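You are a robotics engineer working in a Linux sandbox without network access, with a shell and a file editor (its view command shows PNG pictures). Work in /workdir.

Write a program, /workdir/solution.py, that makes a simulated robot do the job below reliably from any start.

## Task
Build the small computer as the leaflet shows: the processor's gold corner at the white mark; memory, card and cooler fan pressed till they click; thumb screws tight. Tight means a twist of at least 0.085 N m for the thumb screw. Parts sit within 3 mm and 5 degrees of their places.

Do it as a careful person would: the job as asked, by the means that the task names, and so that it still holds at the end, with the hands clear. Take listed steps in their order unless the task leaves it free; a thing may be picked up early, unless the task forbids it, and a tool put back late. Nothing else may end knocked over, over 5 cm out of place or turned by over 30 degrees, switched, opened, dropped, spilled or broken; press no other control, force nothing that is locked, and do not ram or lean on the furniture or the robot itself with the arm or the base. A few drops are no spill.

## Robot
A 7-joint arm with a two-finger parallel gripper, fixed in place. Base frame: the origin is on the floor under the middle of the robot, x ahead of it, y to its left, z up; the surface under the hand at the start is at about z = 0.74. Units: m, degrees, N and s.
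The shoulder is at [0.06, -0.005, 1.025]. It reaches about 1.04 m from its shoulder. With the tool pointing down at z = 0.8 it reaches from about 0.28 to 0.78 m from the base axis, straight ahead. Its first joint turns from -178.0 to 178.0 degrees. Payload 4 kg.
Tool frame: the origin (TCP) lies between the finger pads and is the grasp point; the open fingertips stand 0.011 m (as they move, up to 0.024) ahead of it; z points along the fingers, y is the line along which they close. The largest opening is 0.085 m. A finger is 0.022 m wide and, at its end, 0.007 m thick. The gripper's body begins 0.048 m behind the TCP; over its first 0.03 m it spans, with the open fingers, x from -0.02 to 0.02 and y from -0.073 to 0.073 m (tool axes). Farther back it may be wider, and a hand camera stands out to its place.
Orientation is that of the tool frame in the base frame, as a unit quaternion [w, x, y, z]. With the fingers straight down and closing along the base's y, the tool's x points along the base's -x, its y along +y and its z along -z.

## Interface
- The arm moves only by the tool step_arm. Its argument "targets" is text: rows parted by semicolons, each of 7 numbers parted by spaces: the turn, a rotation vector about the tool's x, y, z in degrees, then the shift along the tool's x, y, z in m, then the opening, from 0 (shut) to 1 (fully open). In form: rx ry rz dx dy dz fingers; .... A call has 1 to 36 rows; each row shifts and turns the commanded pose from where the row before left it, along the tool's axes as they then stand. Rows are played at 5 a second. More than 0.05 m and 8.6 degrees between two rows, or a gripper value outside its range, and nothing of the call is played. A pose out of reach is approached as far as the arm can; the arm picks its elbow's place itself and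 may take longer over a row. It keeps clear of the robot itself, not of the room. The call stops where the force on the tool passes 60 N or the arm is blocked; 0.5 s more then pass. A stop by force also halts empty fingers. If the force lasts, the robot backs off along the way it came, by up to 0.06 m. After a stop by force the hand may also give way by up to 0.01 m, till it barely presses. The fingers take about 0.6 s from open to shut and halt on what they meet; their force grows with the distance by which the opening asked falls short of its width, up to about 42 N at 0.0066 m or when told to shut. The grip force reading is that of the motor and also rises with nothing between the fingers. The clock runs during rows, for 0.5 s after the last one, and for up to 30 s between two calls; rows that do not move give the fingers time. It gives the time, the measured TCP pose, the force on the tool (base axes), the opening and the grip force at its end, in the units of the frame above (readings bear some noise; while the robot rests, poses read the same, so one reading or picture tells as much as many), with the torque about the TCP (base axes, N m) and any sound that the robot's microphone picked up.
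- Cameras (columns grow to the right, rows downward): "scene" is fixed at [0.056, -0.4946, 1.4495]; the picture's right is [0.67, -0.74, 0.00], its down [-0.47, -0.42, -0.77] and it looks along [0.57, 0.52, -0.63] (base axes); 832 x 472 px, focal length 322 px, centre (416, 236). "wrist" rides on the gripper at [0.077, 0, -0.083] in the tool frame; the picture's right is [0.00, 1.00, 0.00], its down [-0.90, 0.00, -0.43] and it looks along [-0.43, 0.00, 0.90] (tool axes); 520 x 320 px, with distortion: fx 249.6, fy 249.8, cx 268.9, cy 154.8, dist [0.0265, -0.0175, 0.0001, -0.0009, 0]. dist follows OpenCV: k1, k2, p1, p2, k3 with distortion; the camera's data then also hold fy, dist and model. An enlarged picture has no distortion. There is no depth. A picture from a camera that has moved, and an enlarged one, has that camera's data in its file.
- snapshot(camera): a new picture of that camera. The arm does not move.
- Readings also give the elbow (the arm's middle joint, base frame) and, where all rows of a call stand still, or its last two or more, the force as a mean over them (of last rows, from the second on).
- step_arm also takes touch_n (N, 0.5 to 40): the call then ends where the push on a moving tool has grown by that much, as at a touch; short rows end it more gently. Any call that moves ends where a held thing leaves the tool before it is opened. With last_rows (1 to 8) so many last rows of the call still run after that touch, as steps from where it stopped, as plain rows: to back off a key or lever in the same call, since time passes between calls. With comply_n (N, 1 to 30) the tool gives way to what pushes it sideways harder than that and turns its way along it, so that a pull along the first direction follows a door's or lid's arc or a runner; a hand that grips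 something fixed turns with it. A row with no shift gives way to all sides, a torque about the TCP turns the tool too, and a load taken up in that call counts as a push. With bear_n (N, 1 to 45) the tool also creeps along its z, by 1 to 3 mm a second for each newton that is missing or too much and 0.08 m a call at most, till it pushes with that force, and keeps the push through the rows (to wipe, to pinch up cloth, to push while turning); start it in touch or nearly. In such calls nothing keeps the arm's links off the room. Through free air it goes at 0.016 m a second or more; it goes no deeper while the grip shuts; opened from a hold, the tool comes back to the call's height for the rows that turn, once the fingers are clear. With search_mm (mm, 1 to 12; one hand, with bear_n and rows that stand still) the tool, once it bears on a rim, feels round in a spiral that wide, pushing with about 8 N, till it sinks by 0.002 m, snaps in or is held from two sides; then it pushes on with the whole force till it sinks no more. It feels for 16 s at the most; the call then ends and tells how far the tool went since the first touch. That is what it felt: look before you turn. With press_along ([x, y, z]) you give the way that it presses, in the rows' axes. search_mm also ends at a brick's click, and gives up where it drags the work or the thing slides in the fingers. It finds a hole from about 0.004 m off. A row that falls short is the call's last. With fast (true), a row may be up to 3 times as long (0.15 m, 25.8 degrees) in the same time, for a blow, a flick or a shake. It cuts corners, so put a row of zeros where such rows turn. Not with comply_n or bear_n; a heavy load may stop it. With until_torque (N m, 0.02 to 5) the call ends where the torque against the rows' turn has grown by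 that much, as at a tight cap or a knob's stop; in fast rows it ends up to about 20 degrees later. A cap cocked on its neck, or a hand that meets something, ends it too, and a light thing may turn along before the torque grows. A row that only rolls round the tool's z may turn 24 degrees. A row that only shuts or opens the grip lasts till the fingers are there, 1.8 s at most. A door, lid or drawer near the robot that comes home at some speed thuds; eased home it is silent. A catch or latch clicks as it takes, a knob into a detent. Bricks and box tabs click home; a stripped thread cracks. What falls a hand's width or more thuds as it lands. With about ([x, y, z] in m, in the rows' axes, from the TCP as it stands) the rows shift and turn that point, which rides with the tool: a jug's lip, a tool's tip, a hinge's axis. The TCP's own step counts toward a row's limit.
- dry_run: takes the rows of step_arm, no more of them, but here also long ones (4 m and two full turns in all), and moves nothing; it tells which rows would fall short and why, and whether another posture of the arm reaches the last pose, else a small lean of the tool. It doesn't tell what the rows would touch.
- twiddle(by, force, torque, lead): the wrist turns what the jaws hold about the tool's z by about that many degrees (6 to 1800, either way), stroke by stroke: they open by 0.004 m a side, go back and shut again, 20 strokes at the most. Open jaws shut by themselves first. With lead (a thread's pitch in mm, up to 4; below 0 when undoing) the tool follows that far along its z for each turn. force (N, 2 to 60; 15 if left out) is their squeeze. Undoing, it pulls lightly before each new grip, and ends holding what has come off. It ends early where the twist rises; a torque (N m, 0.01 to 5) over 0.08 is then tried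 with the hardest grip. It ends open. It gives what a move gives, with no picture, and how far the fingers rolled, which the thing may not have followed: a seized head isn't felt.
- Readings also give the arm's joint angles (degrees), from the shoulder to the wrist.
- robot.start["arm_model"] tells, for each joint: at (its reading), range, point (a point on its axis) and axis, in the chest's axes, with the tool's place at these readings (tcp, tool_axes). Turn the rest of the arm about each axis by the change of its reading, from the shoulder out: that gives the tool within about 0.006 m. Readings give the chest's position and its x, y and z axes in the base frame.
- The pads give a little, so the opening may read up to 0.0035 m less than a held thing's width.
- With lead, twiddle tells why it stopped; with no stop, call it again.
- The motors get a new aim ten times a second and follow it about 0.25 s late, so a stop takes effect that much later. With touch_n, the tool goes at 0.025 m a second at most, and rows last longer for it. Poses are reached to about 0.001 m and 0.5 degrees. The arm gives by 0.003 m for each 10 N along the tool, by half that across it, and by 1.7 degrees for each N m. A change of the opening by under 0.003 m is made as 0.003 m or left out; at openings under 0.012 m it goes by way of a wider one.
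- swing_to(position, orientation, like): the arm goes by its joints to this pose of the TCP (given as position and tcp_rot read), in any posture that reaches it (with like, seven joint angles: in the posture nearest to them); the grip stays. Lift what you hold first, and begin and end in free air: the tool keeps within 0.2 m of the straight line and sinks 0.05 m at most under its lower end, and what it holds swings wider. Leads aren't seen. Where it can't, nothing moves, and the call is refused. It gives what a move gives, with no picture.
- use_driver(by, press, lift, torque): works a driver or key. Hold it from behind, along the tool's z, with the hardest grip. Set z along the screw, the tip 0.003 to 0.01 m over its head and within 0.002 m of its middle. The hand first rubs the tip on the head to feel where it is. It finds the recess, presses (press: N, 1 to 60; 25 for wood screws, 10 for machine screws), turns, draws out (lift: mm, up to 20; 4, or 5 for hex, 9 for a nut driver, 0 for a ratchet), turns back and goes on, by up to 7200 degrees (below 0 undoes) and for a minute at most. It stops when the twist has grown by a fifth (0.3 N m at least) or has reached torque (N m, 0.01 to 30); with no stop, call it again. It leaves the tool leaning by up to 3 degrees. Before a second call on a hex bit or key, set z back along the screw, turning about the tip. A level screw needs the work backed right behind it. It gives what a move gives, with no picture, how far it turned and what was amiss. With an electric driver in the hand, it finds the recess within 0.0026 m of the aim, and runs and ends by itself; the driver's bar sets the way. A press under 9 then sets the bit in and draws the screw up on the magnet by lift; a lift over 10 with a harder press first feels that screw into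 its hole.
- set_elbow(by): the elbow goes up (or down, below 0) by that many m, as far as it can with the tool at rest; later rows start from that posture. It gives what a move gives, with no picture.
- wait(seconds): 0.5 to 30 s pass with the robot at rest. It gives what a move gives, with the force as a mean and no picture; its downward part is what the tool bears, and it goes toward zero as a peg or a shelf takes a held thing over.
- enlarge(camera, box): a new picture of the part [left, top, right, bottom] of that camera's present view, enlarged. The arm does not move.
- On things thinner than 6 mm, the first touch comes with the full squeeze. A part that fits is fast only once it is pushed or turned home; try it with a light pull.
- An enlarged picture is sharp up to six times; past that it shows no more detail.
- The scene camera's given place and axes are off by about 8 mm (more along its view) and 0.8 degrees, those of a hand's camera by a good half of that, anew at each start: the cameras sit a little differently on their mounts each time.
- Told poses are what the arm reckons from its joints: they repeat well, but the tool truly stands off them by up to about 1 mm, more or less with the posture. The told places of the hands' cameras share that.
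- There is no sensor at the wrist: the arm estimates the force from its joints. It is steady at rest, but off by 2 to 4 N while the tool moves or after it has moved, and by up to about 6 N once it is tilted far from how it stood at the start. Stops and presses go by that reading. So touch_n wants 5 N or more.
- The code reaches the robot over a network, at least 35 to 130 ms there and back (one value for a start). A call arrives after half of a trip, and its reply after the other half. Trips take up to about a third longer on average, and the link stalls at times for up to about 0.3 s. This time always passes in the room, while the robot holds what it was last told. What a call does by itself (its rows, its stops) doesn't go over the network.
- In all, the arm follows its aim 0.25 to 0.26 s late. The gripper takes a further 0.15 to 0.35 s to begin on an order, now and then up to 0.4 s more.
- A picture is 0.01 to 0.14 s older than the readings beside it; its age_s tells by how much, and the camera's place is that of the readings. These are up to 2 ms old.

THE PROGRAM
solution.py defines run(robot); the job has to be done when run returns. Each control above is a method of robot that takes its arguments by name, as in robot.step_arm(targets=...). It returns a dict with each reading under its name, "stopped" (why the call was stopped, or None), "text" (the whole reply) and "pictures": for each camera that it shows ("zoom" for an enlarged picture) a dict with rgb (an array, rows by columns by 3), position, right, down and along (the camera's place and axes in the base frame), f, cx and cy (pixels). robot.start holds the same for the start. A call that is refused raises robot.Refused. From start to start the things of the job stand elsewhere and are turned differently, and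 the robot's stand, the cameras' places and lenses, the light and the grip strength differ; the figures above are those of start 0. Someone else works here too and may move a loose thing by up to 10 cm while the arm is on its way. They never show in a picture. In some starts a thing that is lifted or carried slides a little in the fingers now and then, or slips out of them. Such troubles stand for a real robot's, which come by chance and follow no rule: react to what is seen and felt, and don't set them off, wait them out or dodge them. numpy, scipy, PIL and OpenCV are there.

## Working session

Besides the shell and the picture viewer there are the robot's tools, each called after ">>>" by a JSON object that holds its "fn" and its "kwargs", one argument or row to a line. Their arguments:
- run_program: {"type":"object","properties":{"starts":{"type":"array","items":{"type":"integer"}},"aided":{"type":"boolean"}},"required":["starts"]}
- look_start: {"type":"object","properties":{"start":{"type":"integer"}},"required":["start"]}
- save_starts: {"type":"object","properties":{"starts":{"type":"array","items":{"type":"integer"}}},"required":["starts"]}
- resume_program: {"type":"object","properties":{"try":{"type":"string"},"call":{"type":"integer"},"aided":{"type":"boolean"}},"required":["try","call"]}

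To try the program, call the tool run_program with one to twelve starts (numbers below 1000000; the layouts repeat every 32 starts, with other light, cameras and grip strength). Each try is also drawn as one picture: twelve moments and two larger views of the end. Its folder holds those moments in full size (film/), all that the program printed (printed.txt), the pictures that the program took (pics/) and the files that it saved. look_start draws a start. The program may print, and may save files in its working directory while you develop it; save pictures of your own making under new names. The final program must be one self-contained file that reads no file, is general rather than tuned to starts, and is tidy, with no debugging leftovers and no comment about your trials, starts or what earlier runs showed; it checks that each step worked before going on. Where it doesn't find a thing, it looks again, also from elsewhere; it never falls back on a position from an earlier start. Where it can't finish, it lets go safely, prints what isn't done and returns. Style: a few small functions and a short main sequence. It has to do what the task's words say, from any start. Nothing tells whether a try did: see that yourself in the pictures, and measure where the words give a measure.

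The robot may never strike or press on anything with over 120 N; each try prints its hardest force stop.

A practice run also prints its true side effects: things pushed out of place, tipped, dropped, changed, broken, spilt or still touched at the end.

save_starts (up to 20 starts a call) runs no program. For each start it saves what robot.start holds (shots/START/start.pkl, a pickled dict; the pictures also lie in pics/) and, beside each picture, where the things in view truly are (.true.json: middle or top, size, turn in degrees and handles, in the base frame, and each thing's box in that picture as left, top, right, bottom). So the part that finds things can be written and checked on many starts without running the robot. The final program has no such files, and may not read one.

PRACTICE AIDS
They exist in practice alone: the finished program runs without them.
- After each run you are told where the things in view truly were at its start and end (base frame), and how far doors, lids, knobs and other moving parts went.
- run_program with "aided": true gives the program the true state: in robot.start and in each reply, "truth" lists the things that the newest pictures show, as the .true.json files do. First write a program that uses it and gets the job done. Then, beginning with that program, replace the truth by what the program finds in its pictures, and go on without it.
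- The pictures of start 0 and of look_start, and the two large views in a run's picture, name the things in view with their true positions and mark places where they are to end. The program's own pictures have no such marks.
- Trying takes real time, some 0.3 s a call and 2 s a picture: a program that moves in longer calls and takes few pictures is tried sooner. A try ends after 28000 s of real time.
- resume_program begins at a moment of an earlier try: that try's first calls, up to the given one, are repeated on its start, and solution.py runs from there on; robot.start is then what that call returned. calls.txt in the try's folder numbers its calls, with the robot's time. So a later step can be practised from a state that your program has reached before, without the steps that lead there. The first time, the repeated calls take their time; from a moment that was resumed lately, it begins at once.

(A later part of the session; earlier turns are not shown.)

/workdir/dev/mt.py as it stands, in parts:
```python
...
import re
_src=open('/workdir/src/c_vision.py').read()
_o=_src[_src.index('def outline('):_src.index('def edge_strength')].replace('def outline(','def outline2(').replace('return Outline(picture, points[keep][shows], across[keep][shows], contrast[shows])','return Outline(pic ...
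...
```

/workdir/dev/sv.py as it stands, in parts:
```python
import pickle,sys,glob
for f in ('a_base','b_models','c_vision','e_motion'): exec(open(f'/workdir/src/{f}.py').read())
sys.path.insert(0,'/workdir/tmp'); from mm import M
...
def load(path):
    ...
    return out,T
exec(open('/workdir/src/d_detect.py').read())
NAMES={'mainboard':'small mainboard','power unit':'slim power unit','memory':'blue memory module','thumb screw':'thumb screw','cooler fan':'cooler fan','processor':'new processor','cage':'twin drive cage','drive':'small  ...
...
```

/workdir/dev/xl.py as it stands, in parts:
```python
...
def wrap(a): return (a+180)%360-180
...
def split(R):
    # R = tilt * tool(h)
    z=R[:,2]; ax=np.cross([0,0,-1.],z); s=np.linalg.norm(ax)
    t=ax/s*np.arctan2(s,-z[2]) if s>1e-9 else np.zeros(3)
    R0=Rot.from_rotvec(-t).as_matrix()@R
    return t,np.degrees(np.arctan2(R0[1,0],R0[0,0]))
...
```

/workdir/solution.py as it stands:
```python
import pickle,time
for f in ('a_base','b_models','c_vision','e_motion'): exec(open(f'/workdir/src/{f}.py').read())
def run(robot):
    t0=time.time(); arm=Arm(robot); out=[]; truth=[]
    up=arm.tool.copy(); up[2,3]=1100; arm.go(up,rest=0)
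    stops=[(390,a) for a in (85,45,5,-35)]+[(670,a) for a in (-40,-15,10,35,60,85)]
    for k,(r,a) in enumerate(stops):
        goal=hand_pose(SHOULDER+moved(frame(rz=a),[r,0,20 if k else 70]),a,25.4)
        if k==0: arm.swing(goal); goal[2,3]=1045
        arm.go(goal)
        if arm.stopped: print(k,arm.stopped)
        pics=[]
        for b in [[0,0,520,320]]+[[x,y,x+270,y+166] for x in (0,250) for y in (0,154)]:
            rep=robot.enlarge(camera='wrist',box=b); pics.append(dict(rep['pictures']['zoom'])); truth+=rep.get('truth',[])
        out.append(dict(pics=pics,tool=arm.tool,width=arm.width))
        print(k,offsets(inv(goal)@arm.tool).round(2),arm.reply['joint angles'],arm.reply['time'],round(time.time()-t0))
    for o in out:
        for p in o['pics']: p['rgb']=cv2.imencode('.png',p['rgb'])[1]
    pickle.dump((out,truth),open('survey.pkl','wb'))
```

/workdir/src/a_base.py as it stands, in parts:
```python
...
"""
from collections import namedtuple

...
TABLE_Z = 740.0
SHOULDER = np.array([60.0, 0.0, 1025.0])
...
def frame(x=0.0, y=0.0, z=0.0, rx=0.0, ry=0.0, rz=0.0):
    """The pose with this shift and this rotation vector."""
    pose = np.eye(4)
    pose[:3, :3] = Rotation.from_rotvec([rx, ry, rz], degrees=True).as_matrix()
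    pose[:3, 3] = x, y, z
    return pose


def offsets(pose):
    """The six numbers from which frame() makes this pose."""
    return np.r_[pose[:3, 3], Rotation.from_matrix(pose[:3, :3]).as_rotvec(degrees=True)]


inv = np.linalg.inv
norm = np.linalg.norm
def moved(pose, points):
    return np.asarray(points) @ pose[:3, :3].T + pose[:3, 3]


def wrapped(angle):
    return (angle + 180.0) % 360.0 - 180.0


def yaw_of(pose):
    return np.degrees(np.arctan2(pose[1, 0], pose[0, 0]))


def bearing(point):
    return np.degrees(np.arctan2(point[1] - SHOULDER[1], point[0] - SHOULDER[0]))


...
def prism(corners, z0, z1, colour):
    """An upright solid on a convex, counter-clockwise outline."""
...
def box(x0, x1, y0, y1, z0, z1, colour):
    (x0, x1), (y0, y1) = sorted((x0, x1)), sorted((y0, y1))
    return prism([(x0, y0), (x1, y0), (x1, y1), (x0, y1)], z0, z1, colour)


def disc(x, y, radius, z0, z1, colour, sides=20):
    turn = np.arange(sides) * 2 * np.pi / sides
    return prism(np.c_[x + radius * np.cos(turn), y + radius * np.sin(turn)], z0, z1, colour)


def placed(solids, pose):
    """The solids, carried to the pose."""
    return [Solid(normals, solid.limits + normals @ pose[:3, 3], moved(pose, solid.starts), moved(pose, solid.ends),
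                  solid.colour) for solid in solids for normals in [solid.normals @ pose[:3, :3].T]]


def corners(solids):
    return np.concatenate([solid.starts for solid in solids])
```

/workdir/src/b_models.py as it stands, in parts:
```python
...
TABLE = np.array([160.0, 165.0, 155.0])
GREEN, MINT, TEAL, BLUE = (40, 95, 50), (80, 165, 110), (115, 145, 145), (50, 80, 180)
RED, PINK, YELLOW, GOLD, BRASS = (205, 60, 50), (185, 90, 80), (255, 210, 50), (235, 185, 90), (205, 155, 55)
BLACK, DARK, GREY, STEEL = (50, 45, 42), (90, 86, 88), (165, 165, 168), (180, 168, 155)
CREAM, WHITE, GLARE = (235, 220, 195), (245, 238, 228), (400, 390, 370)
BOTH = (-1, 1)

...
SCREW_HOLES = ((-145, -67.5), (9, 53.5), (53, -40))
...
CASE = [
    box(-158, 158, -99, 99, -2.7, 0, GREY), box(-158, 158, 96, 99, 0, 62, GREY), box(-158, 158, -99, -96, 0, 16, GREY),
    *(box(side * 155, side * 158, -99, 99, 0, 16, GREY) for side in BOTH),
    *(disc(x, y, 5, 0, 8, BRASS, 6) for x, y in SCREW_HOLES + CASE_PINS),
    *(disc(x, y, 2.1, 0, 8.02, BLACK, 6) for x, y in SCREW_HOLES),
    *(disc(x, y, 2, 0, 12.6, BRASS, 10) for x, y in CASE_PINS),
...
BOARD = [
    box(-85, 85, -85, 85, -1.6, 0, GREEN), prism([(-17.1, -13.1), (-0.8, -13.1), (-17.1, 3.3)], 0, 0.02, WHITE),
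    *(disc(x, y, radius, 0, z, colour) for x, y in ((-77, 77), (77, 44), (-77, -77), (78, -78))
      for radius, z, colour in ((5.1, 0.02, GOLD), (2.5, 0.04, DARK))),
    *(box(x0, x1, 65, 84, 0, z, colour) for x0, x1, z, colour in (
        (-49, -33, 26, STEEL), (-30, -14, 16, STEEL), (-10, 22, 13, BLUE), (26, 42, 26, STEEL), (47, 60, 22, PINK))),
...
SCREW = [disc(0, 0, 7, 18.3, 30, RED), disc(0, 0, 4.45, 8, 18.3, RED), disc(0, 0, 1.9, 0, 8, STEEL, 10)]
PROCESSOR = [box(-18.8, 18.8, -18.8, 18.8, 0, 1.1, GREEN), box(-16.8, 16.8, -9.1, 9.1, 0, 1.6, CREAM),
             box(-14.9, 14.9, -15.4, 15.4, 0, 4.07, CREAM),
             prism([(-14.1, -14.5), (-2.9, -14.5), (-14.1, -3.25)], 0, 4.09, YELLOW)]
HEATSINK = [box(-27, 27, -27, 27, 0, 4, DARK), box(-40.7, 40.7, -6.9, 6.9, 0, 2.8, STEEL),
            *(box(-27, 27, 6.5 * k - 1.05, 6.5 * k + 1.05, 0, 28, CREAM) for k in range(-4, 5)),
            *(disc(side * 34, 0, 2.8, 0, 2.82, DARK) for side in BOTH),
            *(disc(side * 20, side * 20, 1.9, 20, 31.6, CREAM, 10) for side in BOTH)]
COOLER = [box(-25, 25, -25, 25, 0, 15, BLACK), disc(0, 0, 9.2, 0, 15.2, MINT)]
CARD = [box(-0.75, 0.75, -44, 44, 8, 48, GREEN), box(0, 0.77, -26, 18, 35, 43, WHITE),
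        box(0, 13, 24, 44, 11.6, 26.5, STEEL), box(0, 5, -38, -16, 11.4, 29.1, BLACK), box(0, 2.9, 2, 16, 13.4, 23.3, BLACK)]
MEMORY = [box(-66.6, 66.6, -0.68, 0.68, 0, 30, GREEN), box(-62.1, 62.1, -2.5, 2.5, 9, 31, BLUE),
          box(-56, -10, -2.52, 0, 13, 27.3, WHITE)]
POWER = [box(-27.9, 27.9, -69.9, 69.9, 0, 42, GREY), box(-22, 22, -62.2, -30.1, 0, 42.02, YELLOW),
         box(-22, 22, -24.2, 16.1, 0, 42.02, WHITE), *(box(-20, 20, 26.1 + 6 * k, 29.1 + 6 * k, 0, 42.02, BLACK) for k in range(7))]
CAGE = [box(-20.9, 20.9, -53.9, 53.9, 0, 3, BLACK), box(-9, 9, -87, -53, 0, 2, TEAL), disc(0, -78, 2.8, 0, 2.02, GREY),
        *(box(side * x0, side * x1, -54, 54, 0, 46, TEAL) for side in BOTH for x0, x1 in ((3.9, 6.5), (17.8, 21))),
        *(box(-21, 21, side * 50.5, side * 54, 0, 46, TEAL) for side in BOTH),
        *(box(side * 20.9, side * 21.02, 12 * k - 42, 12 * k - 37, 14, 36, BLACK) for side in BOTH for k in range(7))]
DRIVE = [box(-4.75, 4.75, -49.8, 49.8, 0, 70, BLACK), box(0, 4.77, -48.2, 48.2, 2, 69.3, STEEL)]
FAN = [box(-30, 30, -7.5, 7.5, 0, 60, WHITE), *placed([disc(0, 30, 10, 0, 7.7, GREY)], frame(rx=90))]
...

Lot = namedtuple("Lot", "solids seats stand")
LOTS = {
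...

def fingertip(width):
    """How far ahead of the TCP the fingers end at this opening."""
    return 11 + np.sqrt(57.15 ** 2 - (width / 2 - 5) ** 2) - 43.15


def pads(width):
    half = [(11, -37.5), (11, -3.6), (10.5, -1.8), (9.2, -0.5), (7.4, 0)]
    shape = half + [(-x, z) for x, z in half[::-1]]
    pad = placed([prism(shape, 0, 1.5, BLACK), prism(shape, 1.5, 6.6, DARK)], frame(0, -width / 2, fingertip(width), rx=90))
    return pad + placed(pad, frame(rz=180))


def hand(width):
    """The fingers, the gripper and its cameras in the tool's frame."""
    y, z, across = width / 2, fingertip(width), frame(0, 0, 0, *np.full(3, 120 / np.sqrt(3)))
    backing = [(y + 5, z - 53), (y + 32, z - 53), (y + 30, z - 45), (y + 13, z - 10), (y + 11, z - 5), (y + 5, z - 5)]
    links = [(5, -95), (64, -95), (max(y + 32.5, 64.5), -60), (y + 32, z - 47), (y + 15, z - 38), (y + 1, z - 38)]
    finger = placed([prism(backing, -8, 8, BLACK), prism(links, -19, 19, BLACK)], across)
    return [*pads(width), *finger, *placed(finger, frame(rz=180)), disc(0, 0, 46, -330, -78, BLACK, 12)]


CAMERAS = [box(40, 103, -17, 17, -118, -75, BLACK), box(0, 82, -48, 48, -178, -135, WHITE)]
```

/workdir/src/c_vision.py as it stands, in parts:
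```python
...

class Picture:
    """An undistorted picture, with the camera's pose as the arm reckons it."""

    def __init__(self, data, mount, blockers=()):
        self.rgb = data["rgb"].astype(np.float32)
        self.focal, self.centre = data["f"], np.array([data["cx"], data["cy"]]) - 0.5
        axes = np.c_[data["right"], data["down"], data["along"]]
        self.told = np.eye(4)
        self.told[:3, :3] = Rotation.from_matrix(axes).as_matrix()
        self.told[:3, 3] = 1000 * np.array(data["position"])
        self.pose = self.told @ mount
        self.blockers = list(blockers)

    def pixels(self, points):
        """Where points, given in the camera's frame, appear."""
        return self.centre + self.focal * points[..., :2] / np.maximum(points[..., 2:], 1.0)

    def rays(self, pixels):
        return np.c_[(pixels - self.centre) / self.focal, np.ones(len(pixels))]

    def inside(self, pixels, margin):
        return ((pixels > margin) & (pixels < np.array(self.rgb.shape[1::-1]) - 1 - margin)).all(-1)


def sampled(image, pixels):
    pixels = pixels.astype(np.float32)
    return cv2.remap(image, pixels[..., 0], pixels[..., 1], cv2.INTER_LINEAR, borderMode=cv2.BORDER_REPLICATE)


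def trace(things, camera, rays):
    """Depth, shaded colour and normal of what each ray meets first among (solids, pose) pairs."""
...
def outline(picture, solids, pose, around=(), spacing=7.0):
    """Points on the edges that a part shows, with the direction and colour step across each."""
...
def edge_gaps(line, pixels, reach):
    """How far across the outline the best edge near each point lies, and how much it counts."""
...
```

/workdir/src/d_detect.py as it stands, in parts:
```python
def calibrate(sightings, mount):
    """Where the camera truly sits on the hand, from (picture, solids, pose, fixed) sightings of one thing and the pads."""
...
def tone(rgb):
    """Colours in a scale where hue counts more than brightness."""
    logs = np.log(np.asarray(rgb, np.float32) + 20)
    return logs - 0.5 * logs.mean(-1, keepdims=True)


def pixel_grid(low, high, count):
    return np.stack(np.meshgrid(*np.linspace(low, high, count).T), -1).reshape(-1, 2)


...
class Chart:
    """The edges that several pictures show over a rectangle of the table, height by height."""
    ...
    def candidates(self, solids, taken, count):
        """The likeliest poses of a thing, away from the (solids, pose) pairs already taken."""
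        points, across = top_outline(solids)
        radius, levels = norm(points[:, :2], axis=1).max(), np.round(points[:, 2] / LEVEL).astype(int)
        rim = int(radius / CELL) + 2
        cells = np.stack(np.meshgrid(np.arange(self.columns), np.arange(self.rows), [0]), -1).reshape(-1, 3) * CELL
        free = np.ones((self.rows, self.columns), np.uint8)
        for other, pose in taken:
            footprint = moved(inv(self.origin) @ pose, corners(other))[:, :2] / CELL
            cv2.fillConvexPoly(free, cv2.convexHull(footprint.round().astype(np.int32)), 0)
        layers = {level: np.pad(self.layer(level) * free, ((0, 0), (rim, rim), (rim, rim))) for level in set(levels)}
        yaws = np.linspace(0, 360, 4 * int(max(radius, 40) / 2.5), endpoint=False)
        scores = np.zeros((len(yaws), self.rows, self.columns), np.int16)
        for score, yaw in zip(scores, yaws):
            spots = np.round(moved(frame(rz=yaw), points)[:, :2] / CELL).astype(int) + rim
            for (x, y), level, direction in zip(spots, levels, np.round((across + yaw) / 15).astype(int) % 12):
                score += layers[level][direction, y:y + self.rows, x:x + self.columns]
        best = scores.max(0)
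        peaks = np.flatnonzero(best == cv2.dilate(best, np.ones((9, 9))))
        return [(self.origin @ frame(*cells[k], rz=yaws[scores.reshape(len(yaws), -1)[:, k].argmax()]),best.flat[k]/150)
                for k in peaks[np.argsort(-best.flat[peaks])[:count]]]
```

View /workdir/tmp/m.png

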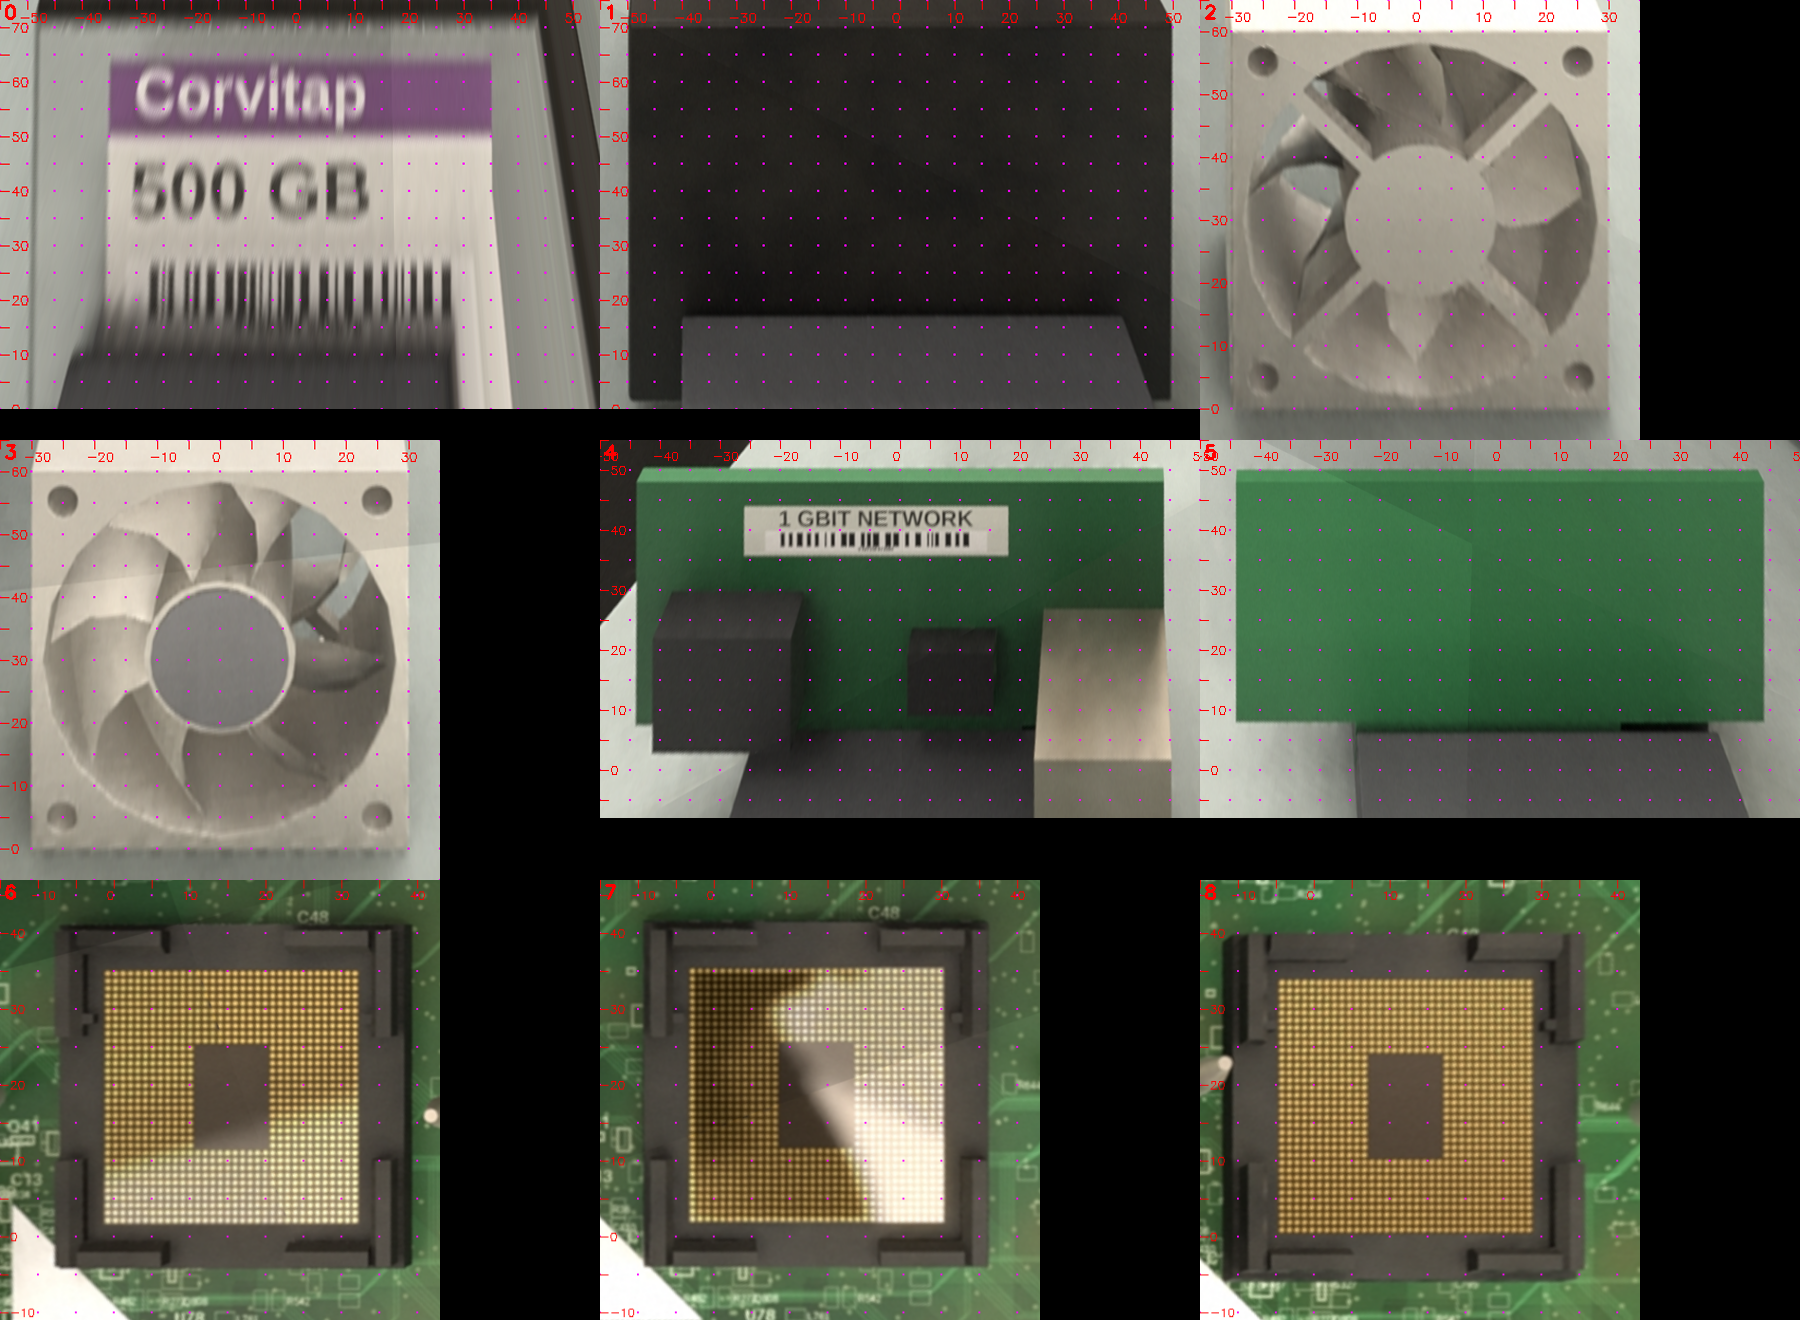

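```bash
cd /workdir && python - <<'E'
s=open('src/b_models.py').read()
a=s.index('CARD = ['); b=s.index('MEMORY = [')
s=s[:a]+'''CARD = [box(-0.75, 0.75, -44, 44, 8, 48, GREEN), box(0, 0.77, -26, 18, 35.7, 43.8, WHITE), box(-0.7, 0.7, -22, 22, 0, 8, GOLD),
        box(0, 13, 24, 44, 12, 27, STEEL), box(0, 5, -38, -16, 12, 29.8, BLACK), box(0, 2.9, 2, 16, 14, 23.8, BLACK)]
'''+s[b:]
a=s.index('DRIVE = ['); b=s.index('Lot = namedtuple')
s=s[:a]+'''DRIVE = [box(-4.75, 4.75, -49.8, 49.8, 0, 70, BLACK), box(0, 4.77, -48.2, 48.2, 2, 69.3, GREY),
         box(0, 4.79, -35, 35, 8, 50, WHITE), box(0, 4.79, -35, 35, 50, 63.5, PURPLE)]
FAN = [box(-30, 30, -7.5, 7.5, 0, 60, WHITE), *placed([
    disc(0, 30, 28, -7.52, 7.52, SHADED), disc(0, 30, 12, -7.54, 7.54, WHITE), disc(0, 30, 11, 0, 7.56, GREY)], frame(rx=90))]
LEAFLET = placed([box(-210, 210, 0, 3, 0, 297, GLARE)], frame(y=-96, z=2, rx=-27))
LEAFLET_SPACE = placed([prism([(-100, 0), (97, 0), (42, 270)], -212, 212, WHITE)], SIDEWAYS)
TABLE_TOP = [box(-2000, 2000, -2000, 2000, 0, TABLE_Z, TABLE)]

# A grip closes across the heading, on the given width, with the fingertips at one of the depths below its point.
Grip = namedtuple("Grip", "point width depths headings slide pitch")
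Kind = namedtuple("Kind", "solids grips symmetry seats stand side", defaults=(1, [frame()], [], None))
KINDS = {
    "mainboard": Kind(BOARD, [Grip((-38, -8, 20), 24, (16, 11), (0, 90, 180, 270), 0, 30)], seats=[frame(z=15.6)]),
    "power unit": Kind(POWER, [Grip((0, 0, 42), 56, (24, 17), (90, 270), 40, 45)]),
    "memory": Kind(MEMORY, [Grip((0, 0, 31), 5, (14, 11), (0, 180), 30, 35)], 1,
                   [frame(y=y, z=5) for y in (-16, 16)], [box(-55, 55, -30, 30, 0, 13, DARK)], 90),
    "thumb screw": Kind(SCREW, [Grip((0, 0, 30), 14, (9,), range(0, 360, 30), 0, 0)], 12,
                        [frame(x=x, z=8) for x in (-42, 0, 42)], [box(-60, 60, -18, 18, 0, 16, DARK)]),
    "cooler fan": Kind(COOLER, [Grip((0, 0, 15), 50, (11,), (0, 90, 180, 270), 0, 30)], 4),
    "processor": Kind(PROCESSOR, [Grip((0, 0, 4.07), 30.8, (2.4,), (0, 180), 0, 0)], 1,
                      [frame(z=14)], [box(-25, 25, -25, 25, 0, 3.2, DARK)]),
    "cage": Kind(CAGE, [Grip((0, 0, 46), 42, (22, 15), (90, 270), 40, 45)]),
    "drive": Kind(DRIVE, [Grip((0, 0, 70), 9.5, (18, 13, 9), (90, 270), 40, 45)], 1,
                  [frame(x=x, z=5) for x in (-17, 17)], [box(-31, 31, -40, 40, 0, 23, DARK)], 0),
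    "card": Kind(CARD, [Grip((0, 0, 48), 1.5, (15,), (90, 270), 10, 30)], 1,
                 [frame(z=5)], [box(-14, 14, -25, 35, 0, 12, DARK)]),
    "heatsink": Kind(HEATSINK, [Grip((0, 0, 28), 54, (16,), (0, 180), 0, 30)], 2),
    "case fan": Kind(FAN, [Grip((0, 0, 60), 15, (20,), (0, 180), 20, 45), Grip((0, 0, 60), 60, (20,), (90, 270), 0, 45)],
                     side=90)}

# A part goes to its place on its host; it meets guides at the entry height above that place.
Step = namedtuple("Step", "kind host place entry fastening", defaults=(None,))
STEPS = [
    Step("mainboard", "case", frame(-68, 9.5, 9.6), 8),
    Step("thumb screw", "case", frame(*SCREW_HOLES[0], 1.6), 9, "screw"),
    Step("thumb screw", "case", frame(*SCREW_HOLES[1], 1.6), 9, "screw"),
    Step("processor", "mainboard", frame(14, 18, 3), 4),
    Step("heatsink", "mainboard", frame(14, 18, 7.1), 15),
    Step("cooler fan", "heatsink", frame(0, 0, 28), 6.5, "click"),
    Step("card", "mainboard", frame(-68, 36, 1), 8, "click"),
    Step("memory", "mainboard", frame(6, -38, 1), 12, "click"),
    Step("memory", "mainboard", frame(6, -60, 1), 12, "click"),
    Step("power unit", "case", frame(121, 22, 0), 13),
    Step("cage", "case", frame(53, 38, 8), 10),
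    Step("thumb screw", "case", frame(*SCREW_HOLES[2], 2), 9, "screw"),
    Step("case fan", "case", frame(53, -80, 0), 26),
    Step("drive", "cage", frame(-12, 0, 3), 44),
    Step("drive", "cage", frame(12, 0, 3), 44)]


'''+s[s.index('def fingertip'):]
s=s.replace("y, z, across = width / 2, fingertip(width), frame(0, 0, 0, *np.full(3, 120 / np.sqrt(3)))","y, z = width / 2, fingertip(width)").replace("], across)","], SIDEWAYS)")
s=s.replace("BOTH = (-1, 1)","PURPLE, SHADED = (140, 80, 140), (200, 190, 180)\nBOTH = (-1, 1)\nSIDEWAYS = frame(rx=90) @ frame(ry=90)")
open('src/b_models.py','w').write(s)

s=open('src/a_base.py').read()
s+='''def edge_points(solids, spacing=4.0):
    starts, ends = corners(solids), np.concatenate([solid.ends for solid in solids])
    return np.concatenate([np.linspace(a, b, 2 + int(min(norm(b - a) / spacing, 100))) for a, b in zip(starts, ends)])


def distance(points, solids):
    """Roughly how far the nearest of the points lies outside the solids."""
    return min(((points @ solid.normals.T - solid.limits).max(1).min(initial=np.inf) for solid in solids), default=np.inf)


'''
open('src/a_base.py','w').write(s)

s=open('src/c_vision.py').read()
a=s.index('class Picture'); b=s.index('    def pixels')
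s=s[:a]+'''def camera_pose(data):
    pose = frame(*1000 * np.array(data["position"]))
    pose[:3, :3] = Rotation.from_matrix(np.c_[data["right"], data["down"], data["along"]]).as_matrix()
    return pose


class Picture:
    """An undistorted picture, with the camera's pose as told and as corrected by its mount."""

    def __init__(self, data, mount, blockers=()):
        self.rgb = data["rgb"].astype(np.float32)
        self.focal, self.centre = data["f"], np.array([data["cx"], data["cy"]]) - 0.5
        self.told = camera_pose(data)
        self.pose, self.blockers = self.told @ mount, list(blockers)

'''+s[b:]
open('src/c_vision.py','w').write(s)

s=open('src/d_detect.py').read()
s=s.replace("""[(self.origin @ frame(*cells[k], rz=yaws[scores.reshape(len(yaws), -1)[:, k].argmax()]),best.flat[k]/150)""","""[self.origin @ frame(*cells[k], rz=yaws[scores.reshape(len(yaws), -1)[:, k].argmax()])""")
s+='''def colour_error(picture, solids, pose):
    """How much the colours in a picture differ from those of a thing in this pose, light and shade aside."""
    extent = picture.pixels(moved(inv(picture.pose) @ pose, corners(solids)))
    middle, half = (extent.max(0) + extent.min(0)) / 2, np.ptp(extent, axis=0) * 0.55
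    pixels = pixel_grid(middle - half, middle + half, 90)
    depth, colour, normal = trace([(solids, pose)], picture.pose, picture.rays(pixels))
    keep = picture.inside(pixels, 1) & (depth < trace(picture.blockers, picture.pose, picture.rays(pixels))[0])
    if keep.sum() < 200:
        return np.inf
    error = tone(sampled(cv2.GaussianBlur(picture.rgb, (0, 0), 1.5), pixels[None, keep])[0]) - tone(colour[keep])
    error -= np.median(error, 0)
    faces = np.unique(normal[keep].round(1), axis=0, return_inverse=True)[1].ravel()
    for face in range(faces.max() + 1):
        error[faces == face] -= np.clip(np.median(error[faces == face], 0), -0.15, 0.15)
    return np.minimum((error ** 2).sum(1), 0.5).mean()


'''
open('src/d_detect.py','w').write(s)
E
cat > src/e_motion.py <<'E'
# ---------------------------------------------------------------- the arm

FULL_OPENING, REACH = 85.3, 714.0
CAMERA_TILT = 25.4
STILL = np.zeros(6)


class Trouble(Exception):
    """A step did not work."""


def hand_pose(point, heading, pitch=0.0):
    """The tool pointing down, its camera towards the heading, pitched about the closing line."""
    return frame(*point, rz=heading) @ frame(rx=180) @ frame(ry=pitch)


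def raised(pose, height):
    return frame(z=height) @ pose


def pose_terms(tool):
    """The tool's position, the level rotation vector by which it leans, and its heading without that lean."""
    axis = np.cross([0, 0, -1], tool[:3, 2])
    lean = axis / (norm(axis) + 1e-12) * np.degrees(np.arctan2(norm(axis), -tool[2, 2]))
    return np.r_[tool[:3, 3], lean, yaw_of(frame(0, 0, 0, *-lean) @ tool)]


def wrist_of(tool):
    return moved(tool, [0, 0, -309.5])


def wrist_roll(tool):
    """About the angle of the last joint in this pose, with the elbow up."""
    return wrapped(pose_terms(tool)[6] - bearing(wrist_of(tool)))


class Arm:
    """Moves the tool, takes pictures and keeps the latest readings."""

    def __init__(self, robot):
        self.robot, self.opening, self.clicked = robot, FULL_OPENING, False
        self.read(robot.start)
        self.lens = robot.start["pictures"]["wrist"]
        self.camera, self.mount = inv(self.tool) @ camera_pose(self.lens), frame()

    def read(self, reply):
        self.reply, self.stopped = reply, reply["stopped"]
        self.tool = frame(*1000 * np.array(reply["position"]))
        self.tool[:3, :3] = Rotation.from_quat(np.roll(reply["tcp_rot"], -1)).as_matrix()
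        self.width = 1000 * reply["gripper_width"]
        self.clicked |= "click" in reply["text"]

    def play(self, steps, **options):
        """Plays steps, each the six offsets in the tool's frame, until one stops."""
        rows = [" ".join("%.6f" % value for value in (*step[3:], *step[:3] / 1000, self.opening / FULL_OPENING))
                for step in steps]
        for first in range(0, len(rows), 36):
            self.read(self.robot.step_arm(targets=";".join(rows[first:first + 36]), **options))
            if self.stopped:
                return

    def go(self, *goals, pace=36.0, rest=2, **options):
        """Goes straight from goal to goal, turning the way that keeps the last joint within its range."""
        poses, roll = [self.tool], self.reply["joint angles"][6]
        for goal in goals:
            start = pose_terms(poses[-1])
            change = pose_terms(goal) - start
            change[6] = wrapped(change[6])
            roll += change[6] - wrapped(bearing(wrist_of(goal)) - bearing(wrist_of(poses[-1])))
            if abs(roll) > 180 and abs(change[6]) > 15:
                change[6], roll = change[6] - 360 * np.sign(roll), wrapped(roll)
            count = int(np.ceil(max(norm(change[:3]) / pace, (norm(change[3:6]) + abs(change[6])) / 6.5, 0.1)))
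            share = np.arange(1, count + 1) / count
            poses += [frame(*terms[:6]) @ hand_pose([0, 0, 0], terms[6])
                      for terms in start + np.outer(share - 0.04 * np.sin(2 * np.pi * share), change)]
        self.play([offsets(inv(a) @ b) for a, b in zip(poses, poses[1:])] + [STILL] * rest, **options)

    def move(self, *goals, **options):
        """Goes through free air."""
        self.go(*goals, **options)
        if self.stopped or norm((self.tool - goals[-1])[:3, 3]) > 8:
            raise Trouble("the arm did not get where it should")

    def align(self, goal):
        """Goes through free air and takes out what the joints' friction leaves over."""
        for _ in range(5):
            self.move(goal, pace=12.0)
            if (np.abs(offsets(inv(goal) @ self.tool)) < 0.25).all():
                return

    def shift(self, vector, pace, rest=1, **options):
        """Shifts the commanded pose by a vector in the base frame."""
        count = int(np.ceil(norm(vector) / pace + 1e-6))
        self.play([np.r_[self.tool[:3, :3].T @ vector / count, 0, 0, 0]] * count + [STILL] * rest, **options)

    def grip(self, opening):
        self.opening = min(opening, FULL_OPENING)
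        self.play([STILL] * 3)

    def swing(self, goal):
        """Goes by the joints to the goal, and arrives with the elbow up."""
        quaternion = np.roll(Rotation.from_matrix(goal[:3, :3]).as_quat(), 1)
        self.read(self.robot.swing_to(position=list(goal[:3, 3] / 1000), orientation=list(quaternion),
                                      like=[bearing(goal[:3, 3]), 20, 0, 80, 0, 80, wrist_roll(goal)]))

    def look(self, solids=None, pose=None, margin=8.0):
        """A picture of the hand camera, enlarged on the thing if one is given."""
        size = np.array(self.lens["rgb"].shape[1::-1])
        low, high = np.zeros(2), size
        if solids:
            seen = moved(inv(self.tool @ self.camera @ self.mount) @ pose, corners(solids))
            pixels = [self.lens["cx"], self.lens["cy"]] + self.lens["f"] * seen[:, :2] / np.maximum(seen[:, 2:], 1)
            low, high = np.clip([pixels.min(0) - margin, pixels.max(0) + margin], 0, size)
        half = max(*(high - low) / size, 0.17) * size / 2
        middle = np.clip((low + high) / 2, half, size - half)
        reply = self.robot.enlarge(camera="wrist", box=[int(round(v)) for v in (*middle - half, *middle + half)])
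        picture = Picture(reply["pictures"]["zoom"], self.mount)
        self.tool = picture.told @ inv(self.camera)
        picture.blockers = [(hand(self.width), self.tool)]
        return picture


E
cat > src/f_bench.py <<'E'
# ---------------------------------------------------------------- the bench

LOOK_Z, CARRY_Z, LANE_Y = 1045.0, 845.0, 20.0
SURVEY_SPOTS = ((-360, -70), (-140, -130), (100, -130), (340, -130), (470, 0), (300, 100), (-60, 60))


def view_pose(spot, target=None):
    """The tool high over the bench, its camera near the spot and looking straight down or at the target."""
    heading = bearing(spot)
    outward = frame(rz=heading)[:3, 0]
    radius = np.clip((spot - SHOULDER) @ outward, 360, 750)
    tilt = 0 if target is None else np.degrees(np.arctan2((target - SHOULDER) @ outward - radius, 400)) - 5
    return hand_pose([*(SHOULDER + (radius - 34) * outward)[:2], LOOK_Z], heading, CAMERA_TILT + tilt)


class Bench:
    """What is known of the case, the parts built into it, and the kit round it."""

    def __init__(self, arm):
        self.arm, self.case, self.leaflet = arm, None, None
        self.built = [("case", CASE, frame())]
        self.lots, self.seats = {}, {name: list(kind.seats) for name, kind in KINDS.items()}

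    def assembly(self):
        return [solid for _, solids, pose in self.built for solid in placed(solids, pose)]

    def lot_solids(self, name):
        """A stand with the parts still on it."""
        return KINDS[name].stand + [solid for seat in self.seats[name] for solid in placed(KINDS[name].solids, seat)]

    def things(self, but=None):
        """All that stands on the table, as (solids, pose) pairs."""
        lots = [(self.lot_solids(name), pose) for name, pose in self.lots.items() if name != but and self.lot_solids(name)]
        return [(self.assembly(), self.case), (LEAFLET_SPACE, self.leaflet), *lots]

    def travel(self, goal, below=25.0):
        """Carries the tool, and what reaches so far below it, over the kit and in front of the leaflet."""
        height = max(CARRY_Z + below, min(self.arm.tool[2, 3], goal[2, 3]))
        ends = [raised(pose, max(height - pose[2, 3], 0)) for pose in (self.arm.tool, goal)]
        lane = [frame(*self.case[:3, 1] * min(LANE_Y - moved(inv(self.case), pose[:3, 3])[1], 0)) @ pose for pose in ends]
        self.arm.move(ends[0], *(lane if height < LOOK_Z - 10 else []), ends[1], goal)


def sight_pads(arm):
    """The open pads as the camera shows them."""
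    solids, picture = pads(arm.width), arm.look()
    picture.blockers = []
    pose, _ = fit([picture], solids, arm.tool, [12, 12, 14, 0, 0, 0])
    picture = arm.look(solids, pose, 20)
    picture.blockers = []
    pose, match = fit([picture], solids, pose, [3, 3, 3, 0.6, 0.6, 0.6])
    return (picture, solids, pose, arm.tool), match


def find_case(arm):
    """Looks round from near the robot till the case is in view."""
    first = bearing(arm.tool[:3, 3])
    arm.move(raised(arm.tool, 1100 - arm.tool[2, 3]))
    for turn in (0, 35, -35, 70, -70, 15, -15):
        heading = np.clip(first, 20, 55) + turn
        spot = SHOULDER + moved(frame(rz=heading), [380, 0, 70])
        (arm.move if turn else arm.swing)(hand_pose(spot, heading, CAMERA_TILT + 10))
        arm.grip(FULL_OPENING)
        (picture, _, seen, tool), match = sight_pads(arm)
        if match > 0.55:
            arm.mount = arm.mount @ inv(picture.pose) @ frame(*(tool - seen)[:3, 3]) @ picture.pose
        picture = arm.look()
        chart = Chart([picture], frame(*SHOULDER[:2], TABLE_Z, rz=heading - 90) @ frame(-450, 250), (900, 500))
        for pose in chart.candidates(placed(CASE, frame(z=8)), [], 2):
            pose, match = fit([picture], CASE, pose @ frame(z=8), [5, 5, 5, 0.5, 0.5, 2])
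            if match > 0.45:
                return pose
    raise Trouble("the case was not found")


def calibrate_camera(arm, case):
    """Finds the camera's true place on the hand by looking at the pads, and at the case from several sides."""
    sightings, pad_sightings = [], []
    for x, y, turn, pitch in ((0, -60, 0, 25), (90, -20, -70, 10), (0, 10, 0, 0), (-90, -20, 70, 10), (0, -60, 0, 25)):
        arm.move(hand_pose(moved(case, [x, y, 190]), yaw_of(case) + 90 + turn, pitch), rest=4)
        picture = arm.look(CASE, case)
        pose, match = fit([picture], CASE, case, [5, 5, 5, 0.7, 0.7, 1])
        if match > 0.45:
            sightings.append((picture, CASE, pose, None))
        sighting, match = sight_pads(arm)
        if match > 0.6:
            pad_sightings.append(sighting)
    if len(sightings) < 3 or not pad_sightings:
        raise Trouble("the hand camera could not be calibrated")
    arm.mount = calibrate(sightings + pad_sightings, arm.mount)
    pose, _ = fit([arm.look(CASE, case)], CASE, case, [5, 5, 5, 0.7, 0.7, 1])
    return frame(*pose[:3, 3], rz=yaw_of(pose))


def survey(bench):
    """Looks over the whole bench and notes where the leaflet and the kit stand."""
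    arm, pictures = bench.arm, []
    arm.move(raised(arm.tool, LOOK_Z - arm.tool[2, 3]))
    for x, y in SURVEY_SPOTS:
        arm.move(view_pose(moved(bench.case, [x, y, 0])))
        pictures.append(arm.look())
    behind = [bench.case @ frame(x, y, -8) for x in (-70, 0, 50) for y in (240, 310)]
    bench.leaflet, _ = max((fit(pictures, LEAFLET, pose, [60, 50, 0, 0, 0, 16]) for pose in behind), key=lambda f: f[1])
    chart = Chart(pictures, bench.case @ frame(-600, -280, -8), (1300, 680))
    bench.lots = {}
    for name in KINDS:
        solids = bench.lot_solids(name)
        if solids:
            found = chart.candidates(solids, bench.things(), 1)[0]
            nearest = sorted(pictures, key=lambda picture: norm((picture.pose - found)[:2, 3]))[:3]
            bench.lots[name], _ = fit(nearest, solids, found, [3, 3, 0, 0, 0, 3])


def inspect(bench, name):
    """Looks at a stand or part from the side that tells which way round it is; tells whether it is there."""
    arm, kind, solids, pose = bench.arm, KINDS[name], bench.lot_solids(name), bench.lots[name]
    spots = [moved(bench.case, [-60, -60, 0]) * 0.2 + pose[:3, 3] * 0.8] if kind.side is None else [
        moved(pose @ frame(rz=kind.side), [side * 210, 0, 0]) for side in BOTH]
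    spot = min(spots, key=lambda spot: norm(spot - moved(bench.case, [100, -100, 0])))
    bench.travel(view_pose(spot, pose[:3, 3]))
    picture = arm.look(solids, pose, 15)
    picture.blockers += bench.things(but=name)
    fits = [fit([picture], solids, pose @ frame(rz=turn), [5, 5, 0, 0, 0, 4])
            for turn in range(0, 360 // kind.symmetry, 90 if name == "processor" else 180)]
    bench.lots[name], match = min(fits, key=lambda found: colour_error(picture, solids, found[0]) / (found[1] + 0.01))
    return match > 0.4


E
cat > src/g_steps.py <<'E'
# ---------------------------------------------------------------- picking and placing

Plan = namedtuple("Plan", "hold width opening turn")


def clearance(widths, tool, things):
    """The gap between the hand, at each of these openings, and the things."""
    solids = CAMERAS + [solid for width in widths for solid in hand(width)]
    near = [solid for others, pose in things for solid in placed(others, inv(tool) @ pose)
            if distance(np.array([[0, 0, z] for z in (0, -80, -160)]), [solid]) < 120]
    return min(distance(edge_points(solids), near), distance(corners(near), solids) if near else np.inf)


def holds(kind):
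    """All ways to hold a part, as (cost, the tool in the part's frame, width)."""
    for grip in kind.grips:
        for heading, depth, slide, pitch in product(grip.headings, grip.depths, range(-grip.slide, grip.slide + 1, 10),
                                                    range(-grip.pitch, grip.pitch + 1, 5)):
            lean = np.radians(pitch)
            middle = [slide + (depth / 2) * np.tan(lean), 0, 11 * abs(np.sin(lean)) - depth]
            tool = frame(*grip.point, rz=heading) @ hand_pose(middle, 0, pitch) @ frame(z=-fingertip(grip.width))
            yield abs(pitch) / 8 + (slide / 15) ** 2 + (grip.depths[0] - depth) / 4, tool, grip.width


def plan_grip(bench, kind, pose, others, goal):
    """The plainest hold that the arm can reach, with room for the hand, both at the part and at its goal."""
    options = []
    for (cost, hold, width), turn in product(holds(kind), range(0, 360, 360 // kind.symmetry)):
        tools = pose @ hold, goal @ frame(rz=turn) @ hold
        if all(norm(wrist_of(raised(tool, 50)) - SHOULDER) < REACH for tool in tools):
            options.append((cost + sum((wrist_roll(tool) / 130) ** 4 for tool in tools), len(options), hold, width, turn, tools))
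    table, best = (TABLE_TOP, frame()), (-np.inf, None)
    for cost, _, hold, width, turn, tools in sorted(options):
        if -cost < best[0]:
            break
        for spare in (12, 5):
            opening = max(width + spare, 13)
            gap = clearance((width, opening), tools[0], [table, *others])
            if gap > 0.5:
                gap = min(gap, 1.5 + clearance((width, max(width + 4, 13)), tools[1], bench.things()[:2]))
            merit = -cost - 2 * max(3 - gap, 0) - (spare < 12)
            if gap > 0.5 and merit > best[0]:
                best = merit, Plan(hold, width, opening, turn)
    if best[1] is None:
        raise Trouble("there is no way to take hold of it")
    return best[1]


def goal_of(bench, step):
    return bench.case @ next(pose for name, _, pose in bench.built if name == step.host) @ step.place


def pick(bench, step):
    """Takes the next part of the step's kind; gives the plan and the part's pose in the hand."""
    arm, name, kind = bench.arm, step.kind, KINDS[step.kind]
    if not inspect(bench, name):
        survey(bench)
        raise Trouble("it is not where it was")
    lot = bench.lots[name]
    seat = min(bench.seats[name], key=lambda seat: norm((lot @ seat)[:3, 3] - SHOULDER))
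    left = [other for other in bench.seats[name] if other is not seat]
    beside = [(kind.stand + [solid for other in left for solid in placed(kind.solids, other)], lot)]
    pose = lot @ seat
    plan = plan_grip(bench, kind, pose, bench.things(but=name) + beside, goal_of(bench, step))
    arm.opening = plan.opening + 20
    bench.travel(raised(pose @ plan.hold, 45))
    arm.play([STILL] * 2)
    picture = arm.look(kind.solids, pose, 12)
    picture.blockers += bench.things(but=name)
    pose, match = fit([picture], kind.solids, pose, [3, 3, 0.3, 0.1, 0.1, 2], beside)
    if match < 0.4:
        survey(bench)
        raise Trouble("it is not where it was")
    tool = pose @ plan.hold
    arm.opening = plan.opening
    arm.align(raised(tool, 25))
    arm.go(raised(tool, 2), pace=5.0, touch_n=8)
    if arm.stopped:
        raise Trouble("the fingers met something")
    arm.align(tool)
    held = inv(arm.tool) @ pose
    arm.grip(0)
    if abs(arm.width - plan.width + 1.5) > 3:
        raise Trouble("the fingers did not close on it")
    arm.shift([0, 0, 25], 4.0)
    bench.seats[name] = left
    return plan, held


def measure_held(arm, solids, held):
    picture = arm.look(solids, arm.tool @ held)
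    pose, match = fit([picture], placed(solids, held), arm.tool, [2, 1, 2, 1, 2, 1])
    return inv(arm.tool) @ pose @ held, match


def measure_case(bench, near, blockers=()):
    """Corrects the case's pose by a picture of what is built near a pose."""
    picture = bench.arm.look([box(-90, 90, -90, 90, 0, 1, GREY)], near)
    picture.blockers += blockers
    pose, match = fit([picture], bench.assembly(), bench.case, [2, 2, 0.5, 0, 0, 0.4])
    if match > 0.35:
        bench.case = pose
    return picture


def place(bench, step, plan, held):
    arm, solids = bench.arm, KINDS[step.kind].solids

    def tool_for(height):
        return raised(goal_of(bench, step) @ frame(rz=plan.turn) @ inv(held), height)

    below = arm.tool[2, 3] - moved(arm.tool @ held, corners(solids))[:, 2].min()
    bench.travel(tool_for(step.entry + 25), below)
    arm.play([STILL] * 2)
    held, match = measure_held(arm, solids, held)
    if match < 0.35:
        raise Trouble("it is not in the hand")
    measure_case(bench, goal_of(bench, step), [(solids, arm.tool @ held)])
    arm.align(tool_for(step.entry + 2))
    arm.clicked = False
    arm.shift([0, 0, -step.entry - 4], 1.2, touch_n=7)
    note("depth", offsets(inv(goal_of(bench, step)) @ arm.tool @ held))
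    if step.fastening == "click":
        for push in (20, 32, 44):
            arm.play([STILL] * 6, bear_n=push, press_along=list(-arm.tool[2, :3]))
            note("press", push, offsets(inv(goal_of(bench, step)) @ arm.tool @ held))
            if arm.clicked:
                break
    if step.fastening == "screw":
        for _ in range(3):
            arm.read(arm.robot.twiddle(by=1800, force=15, torque=0.1, lead=1.0))
            note("turned", offsets(inv(goal_of(bench, step)) @ arm.tool @ held))
            if arm.stopped or "tight" in arm.reply["text"]:
                break
    arm.grip(max(plan.width + 4, 13) + 4 * (step.fastening == "screw"))
    arm.shift([0, 0, 25], 5.0)
    arm.opening = FULL_OPENING
    arm.move(raised(arm.tool, 45), rest=4)
    goal = goal_of(bench, step) @ frame(rz=plan.turn)
    measure_case(bench, goal, [(solids, goal)])
    goal = goal_of(bench, step) @ frame(rz=plan.turn)
    pose, match = fit([arm.look(solids, goal)], solids, goal, [2, 2, 2, 1, 1, 1], [(bench.assembly(), bench.case)])
    note("result", offsets(inv(goal) @ pose), match)
    bench.built.append((step.kind, solids, inv(bench.case) @ pose))


def prepare(robot):
    arm = Arm(robot)
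    bench = Bench(arm)
    bench.case = calibrate_camera(arm, find_case(arm))
    survey(bench)
    return bench


def install(bench, step):
    place(bench, step, *pick(bench, step))


def run(robot):
    bench = prepare(robot)
    for step in STEPS:
        install(bench, step)
E
sed -i 's/^from collections import namedtuple/from collections import namedtuple\nfrom itertools import product/' src/a_base.py
cat > dev/wrap.py <<'E'


# ======== DEV ONLY ========
import os, sys, time, pickle, traceback, inspect as _insp, json
np.set_printoptions(suppress=True, linewidth=220, precision=2)
cv2.setNumThreads(1)
_L = {'f': None, 'n': 0, 'pic': 0, 'truth': {}, 't': 0}
def note(*a):
    if _L['f'] is None: _L['f'] = open('log.txt', 'w')
    print(*[np.round(x, 2) if isinstance(x, (float, np.ndarray, np.floating)) else x for x in a], file=_L['f'], flush=True)
_fit = fit
def fit(pictures, solids, pose, spread, around=()):
    t = time.process_time(); q, m = _fit(pictures, solids, pose, spread, around); who = _insp.stack()[1].function
    if who.startswith('<'): who = _insp.stack()[2].function
    _L['pic'] += 1
    note('   fit#%d' % _L['pic'], who, 'd', offsets(inv(pose) @ q), 'm', m, 'cpu %.1f' % (time.process_time() - t))
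    if len(pictures) == 1:
        p = pictures[0]; l = outline(p, solids, q, around, 6); im = p.rgb[..., ::-1].astype(np.uint8).copy()
        if len(l.points):
            uv = p.pixels(moved(inv(p.pose) @ q, l.points)); g, w = edge_gaps(l, uv, 1.2)
            for u, k in zip(uv, w): cv2.circle(im, (int(u[0] * 16), int(u[1] * 16)), 13, (0, 255, 0) if k > .4 else (255, 0, 255), -1, cv2.LINE_AA, 4)
        os.makedirs('fits', exist_ok=True); cv2.imwrite('fits/%03d.jpg' % _L['pic'], im)
        pk = dict(p.__dict__); pk['rgb'] = p.rgb.astype(np.uint8)
        tup = lambda S: [tuple(s) for s in S]
        pk['blockers'] = [(tup(S), w) for S, w in p.blockers]
        pickle.dump((pk, tup(solids), pose, spread, [(tup(S), w) for S, w in around], q, m), open('fits/%03d.pkl' % _L['pic'], 'wb'))
    return q, m
_ce = colour_error
def colour_error(*a):
    e = _ce(*a); note('   colour_error %.4f' % e); return e
_pg = plan_grip
def plan_grip(*a):
    t = time.process_time(); p = _pg(*a); note('   plan', pose_terms(p.hold), p[1:], 'cpu %.1f' % (time.process_time() - t)); return p
class Spy:
    def __init__(s, robot): s.robot = robot; s.start = robot.start; s.Refused = robot.Refused
    def __getattr__(s, name):
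        def call(**k):
            who = [f.function for f in _insp.stack()[1:6]]
            r = getattr(s.robot, name)(**k); _L['n'] += 1
            for t in r.get('truth') or []: _L['truth'][(t['name'], tuple(np.round(t['centre'], 2)))] = t
            if name != 'enlarge':
                _L['t'] = r.get('time', _L['t']); extra = {a: b for a, b in k.items() if a not in ('targets', 'position', 'orientation', 'like', 'press_along')}
                odd = [l for l in r['text'].split('\n') if not l.split(':')[0] in ('time', 'position', 'tcp_rot', 'wrist_force', 'moment', 'gripper_width', 'grasp_force', 'joint angles', 'elbow', 'chest position', 'chest axes')]
                note('  c%d' % _L['n'], '%.0fs' % _L['t'], name if name != 'step_arm' else '<'.join(w for w in who[1:4]), len(k.get('targets', '').split(';')), extra or '', 1000 * np.array(r['position']), 'F', r['wrist_force'], 'M', r['moment'], 'w %.1f' % (1000 * r['gripper_width']), 'g', r['grasp_force'], 'j3,7', r['joint angles'][2::4], ('STOP ' + str(r['stopped'])) if r['stopped'] else '', ' | '.join(odd)[:600])
            return r
        return call
def _save(bench, k):
    a = bench.arm
    pickle.dump(dict(k=k, n=_L['n'], camera=a.camera, mount=a.mount, lens=a.lens, opening=a.opening,
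                     bench={key: v for key, v in bench.__dict__.items() if key not in ('arm', 'built')}, built=[(n, p) for n, _, p in bench.built]), open('state%02d.pkl' % k, 'wb'))
_prepare, _install = prepare, install
def prepare(robot):
    if CFG.get('resume'):
        st = pickle.load(open(CFG['resume'], 'rb')); a = Arm.__new__(Arm); a.robot, a.clicked = robot, False
        a.read(robot.wait(seconds=0.5)); a.camera, a.mount, a.lens, a.opening = st['camera'], st['mount'], st['lens'], st['opening']
        bench = Bench(a); bench.__dict__.update(st['bench']); bench.built = [(n, CASE if n == 'case' else KINDS[n].solids, p) for n, p in st['built']]
        _L['n'] += st['n']; del STEPS[:st['k']]; _L['k'] = st['k']
    else:
        bench = _prepare(robot); _L['k'] = 0
        note('mount', offsets(bench.arm.mount), 'case', offsets(bench.case), 'leaflet', offsets(inv(bench.case) @ bench.leaflet))
        for n, p in bench.lots.items(): note('  lot', n, offsets(p)[[0, 1, 5]])
    if 'count' in CFG: del STEPS[CFG['count']:]
    return bench
def install(bench, step):
    _save(bench, _L['k']); note('== step', _L['k'], step.kind, 'after call', _L['n'], 'cpu %.0f' % time.process_time()); _L['k'] += 1
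    r = _install(bench, step); _save(bench, _L['k']); return r
_run = run
def run(robot):
    t = time.time()
    try: _run(Spy(robot))
    except Exception as e:
        note(traceback.format_exc()); print('EXC', repr(e), 'step', _L.get('k'))
    note('END real %.0f cpu %.0f' % (time.time() - t, time.process_time())); pickle.dump(_L['truth'], open('truth.pkl', 'wb'))
E
cat > build.sh <<'E'
#!/bin/bash
# build.sh final | build.sh '{cfg}'
cd /workdir; cat src/[a-z]_*.py > solution.py
if [ "$1" != final ]; then echo "CFG = ${1:-dict()}" >> solution.py; cat dev/wrap.py >> solution.py; fi
python -c "import ast;ast.parse(open('solution.py').read())"
E
chmod +x build.sh; ./build.sh 'dict(count=2)'
sed -i "s/^for f in ('a_base','b_models','c_vision','e_motion')/for f in ('a_base','b_models','c_vision','e_motion','f_bench','g_steps')/" dev/sv.py
python - <<'E'
exec(open('/workdir/dev/sv.py').read())
print(SIDEWAYS.round(2))
E
```

```text
[[ 0.  0.  1.  0.]
 [ 1.  0. -0.  0.]
 [-0.  1.  0.  0.]
 [ 0.  0.  0.  1.]]
```

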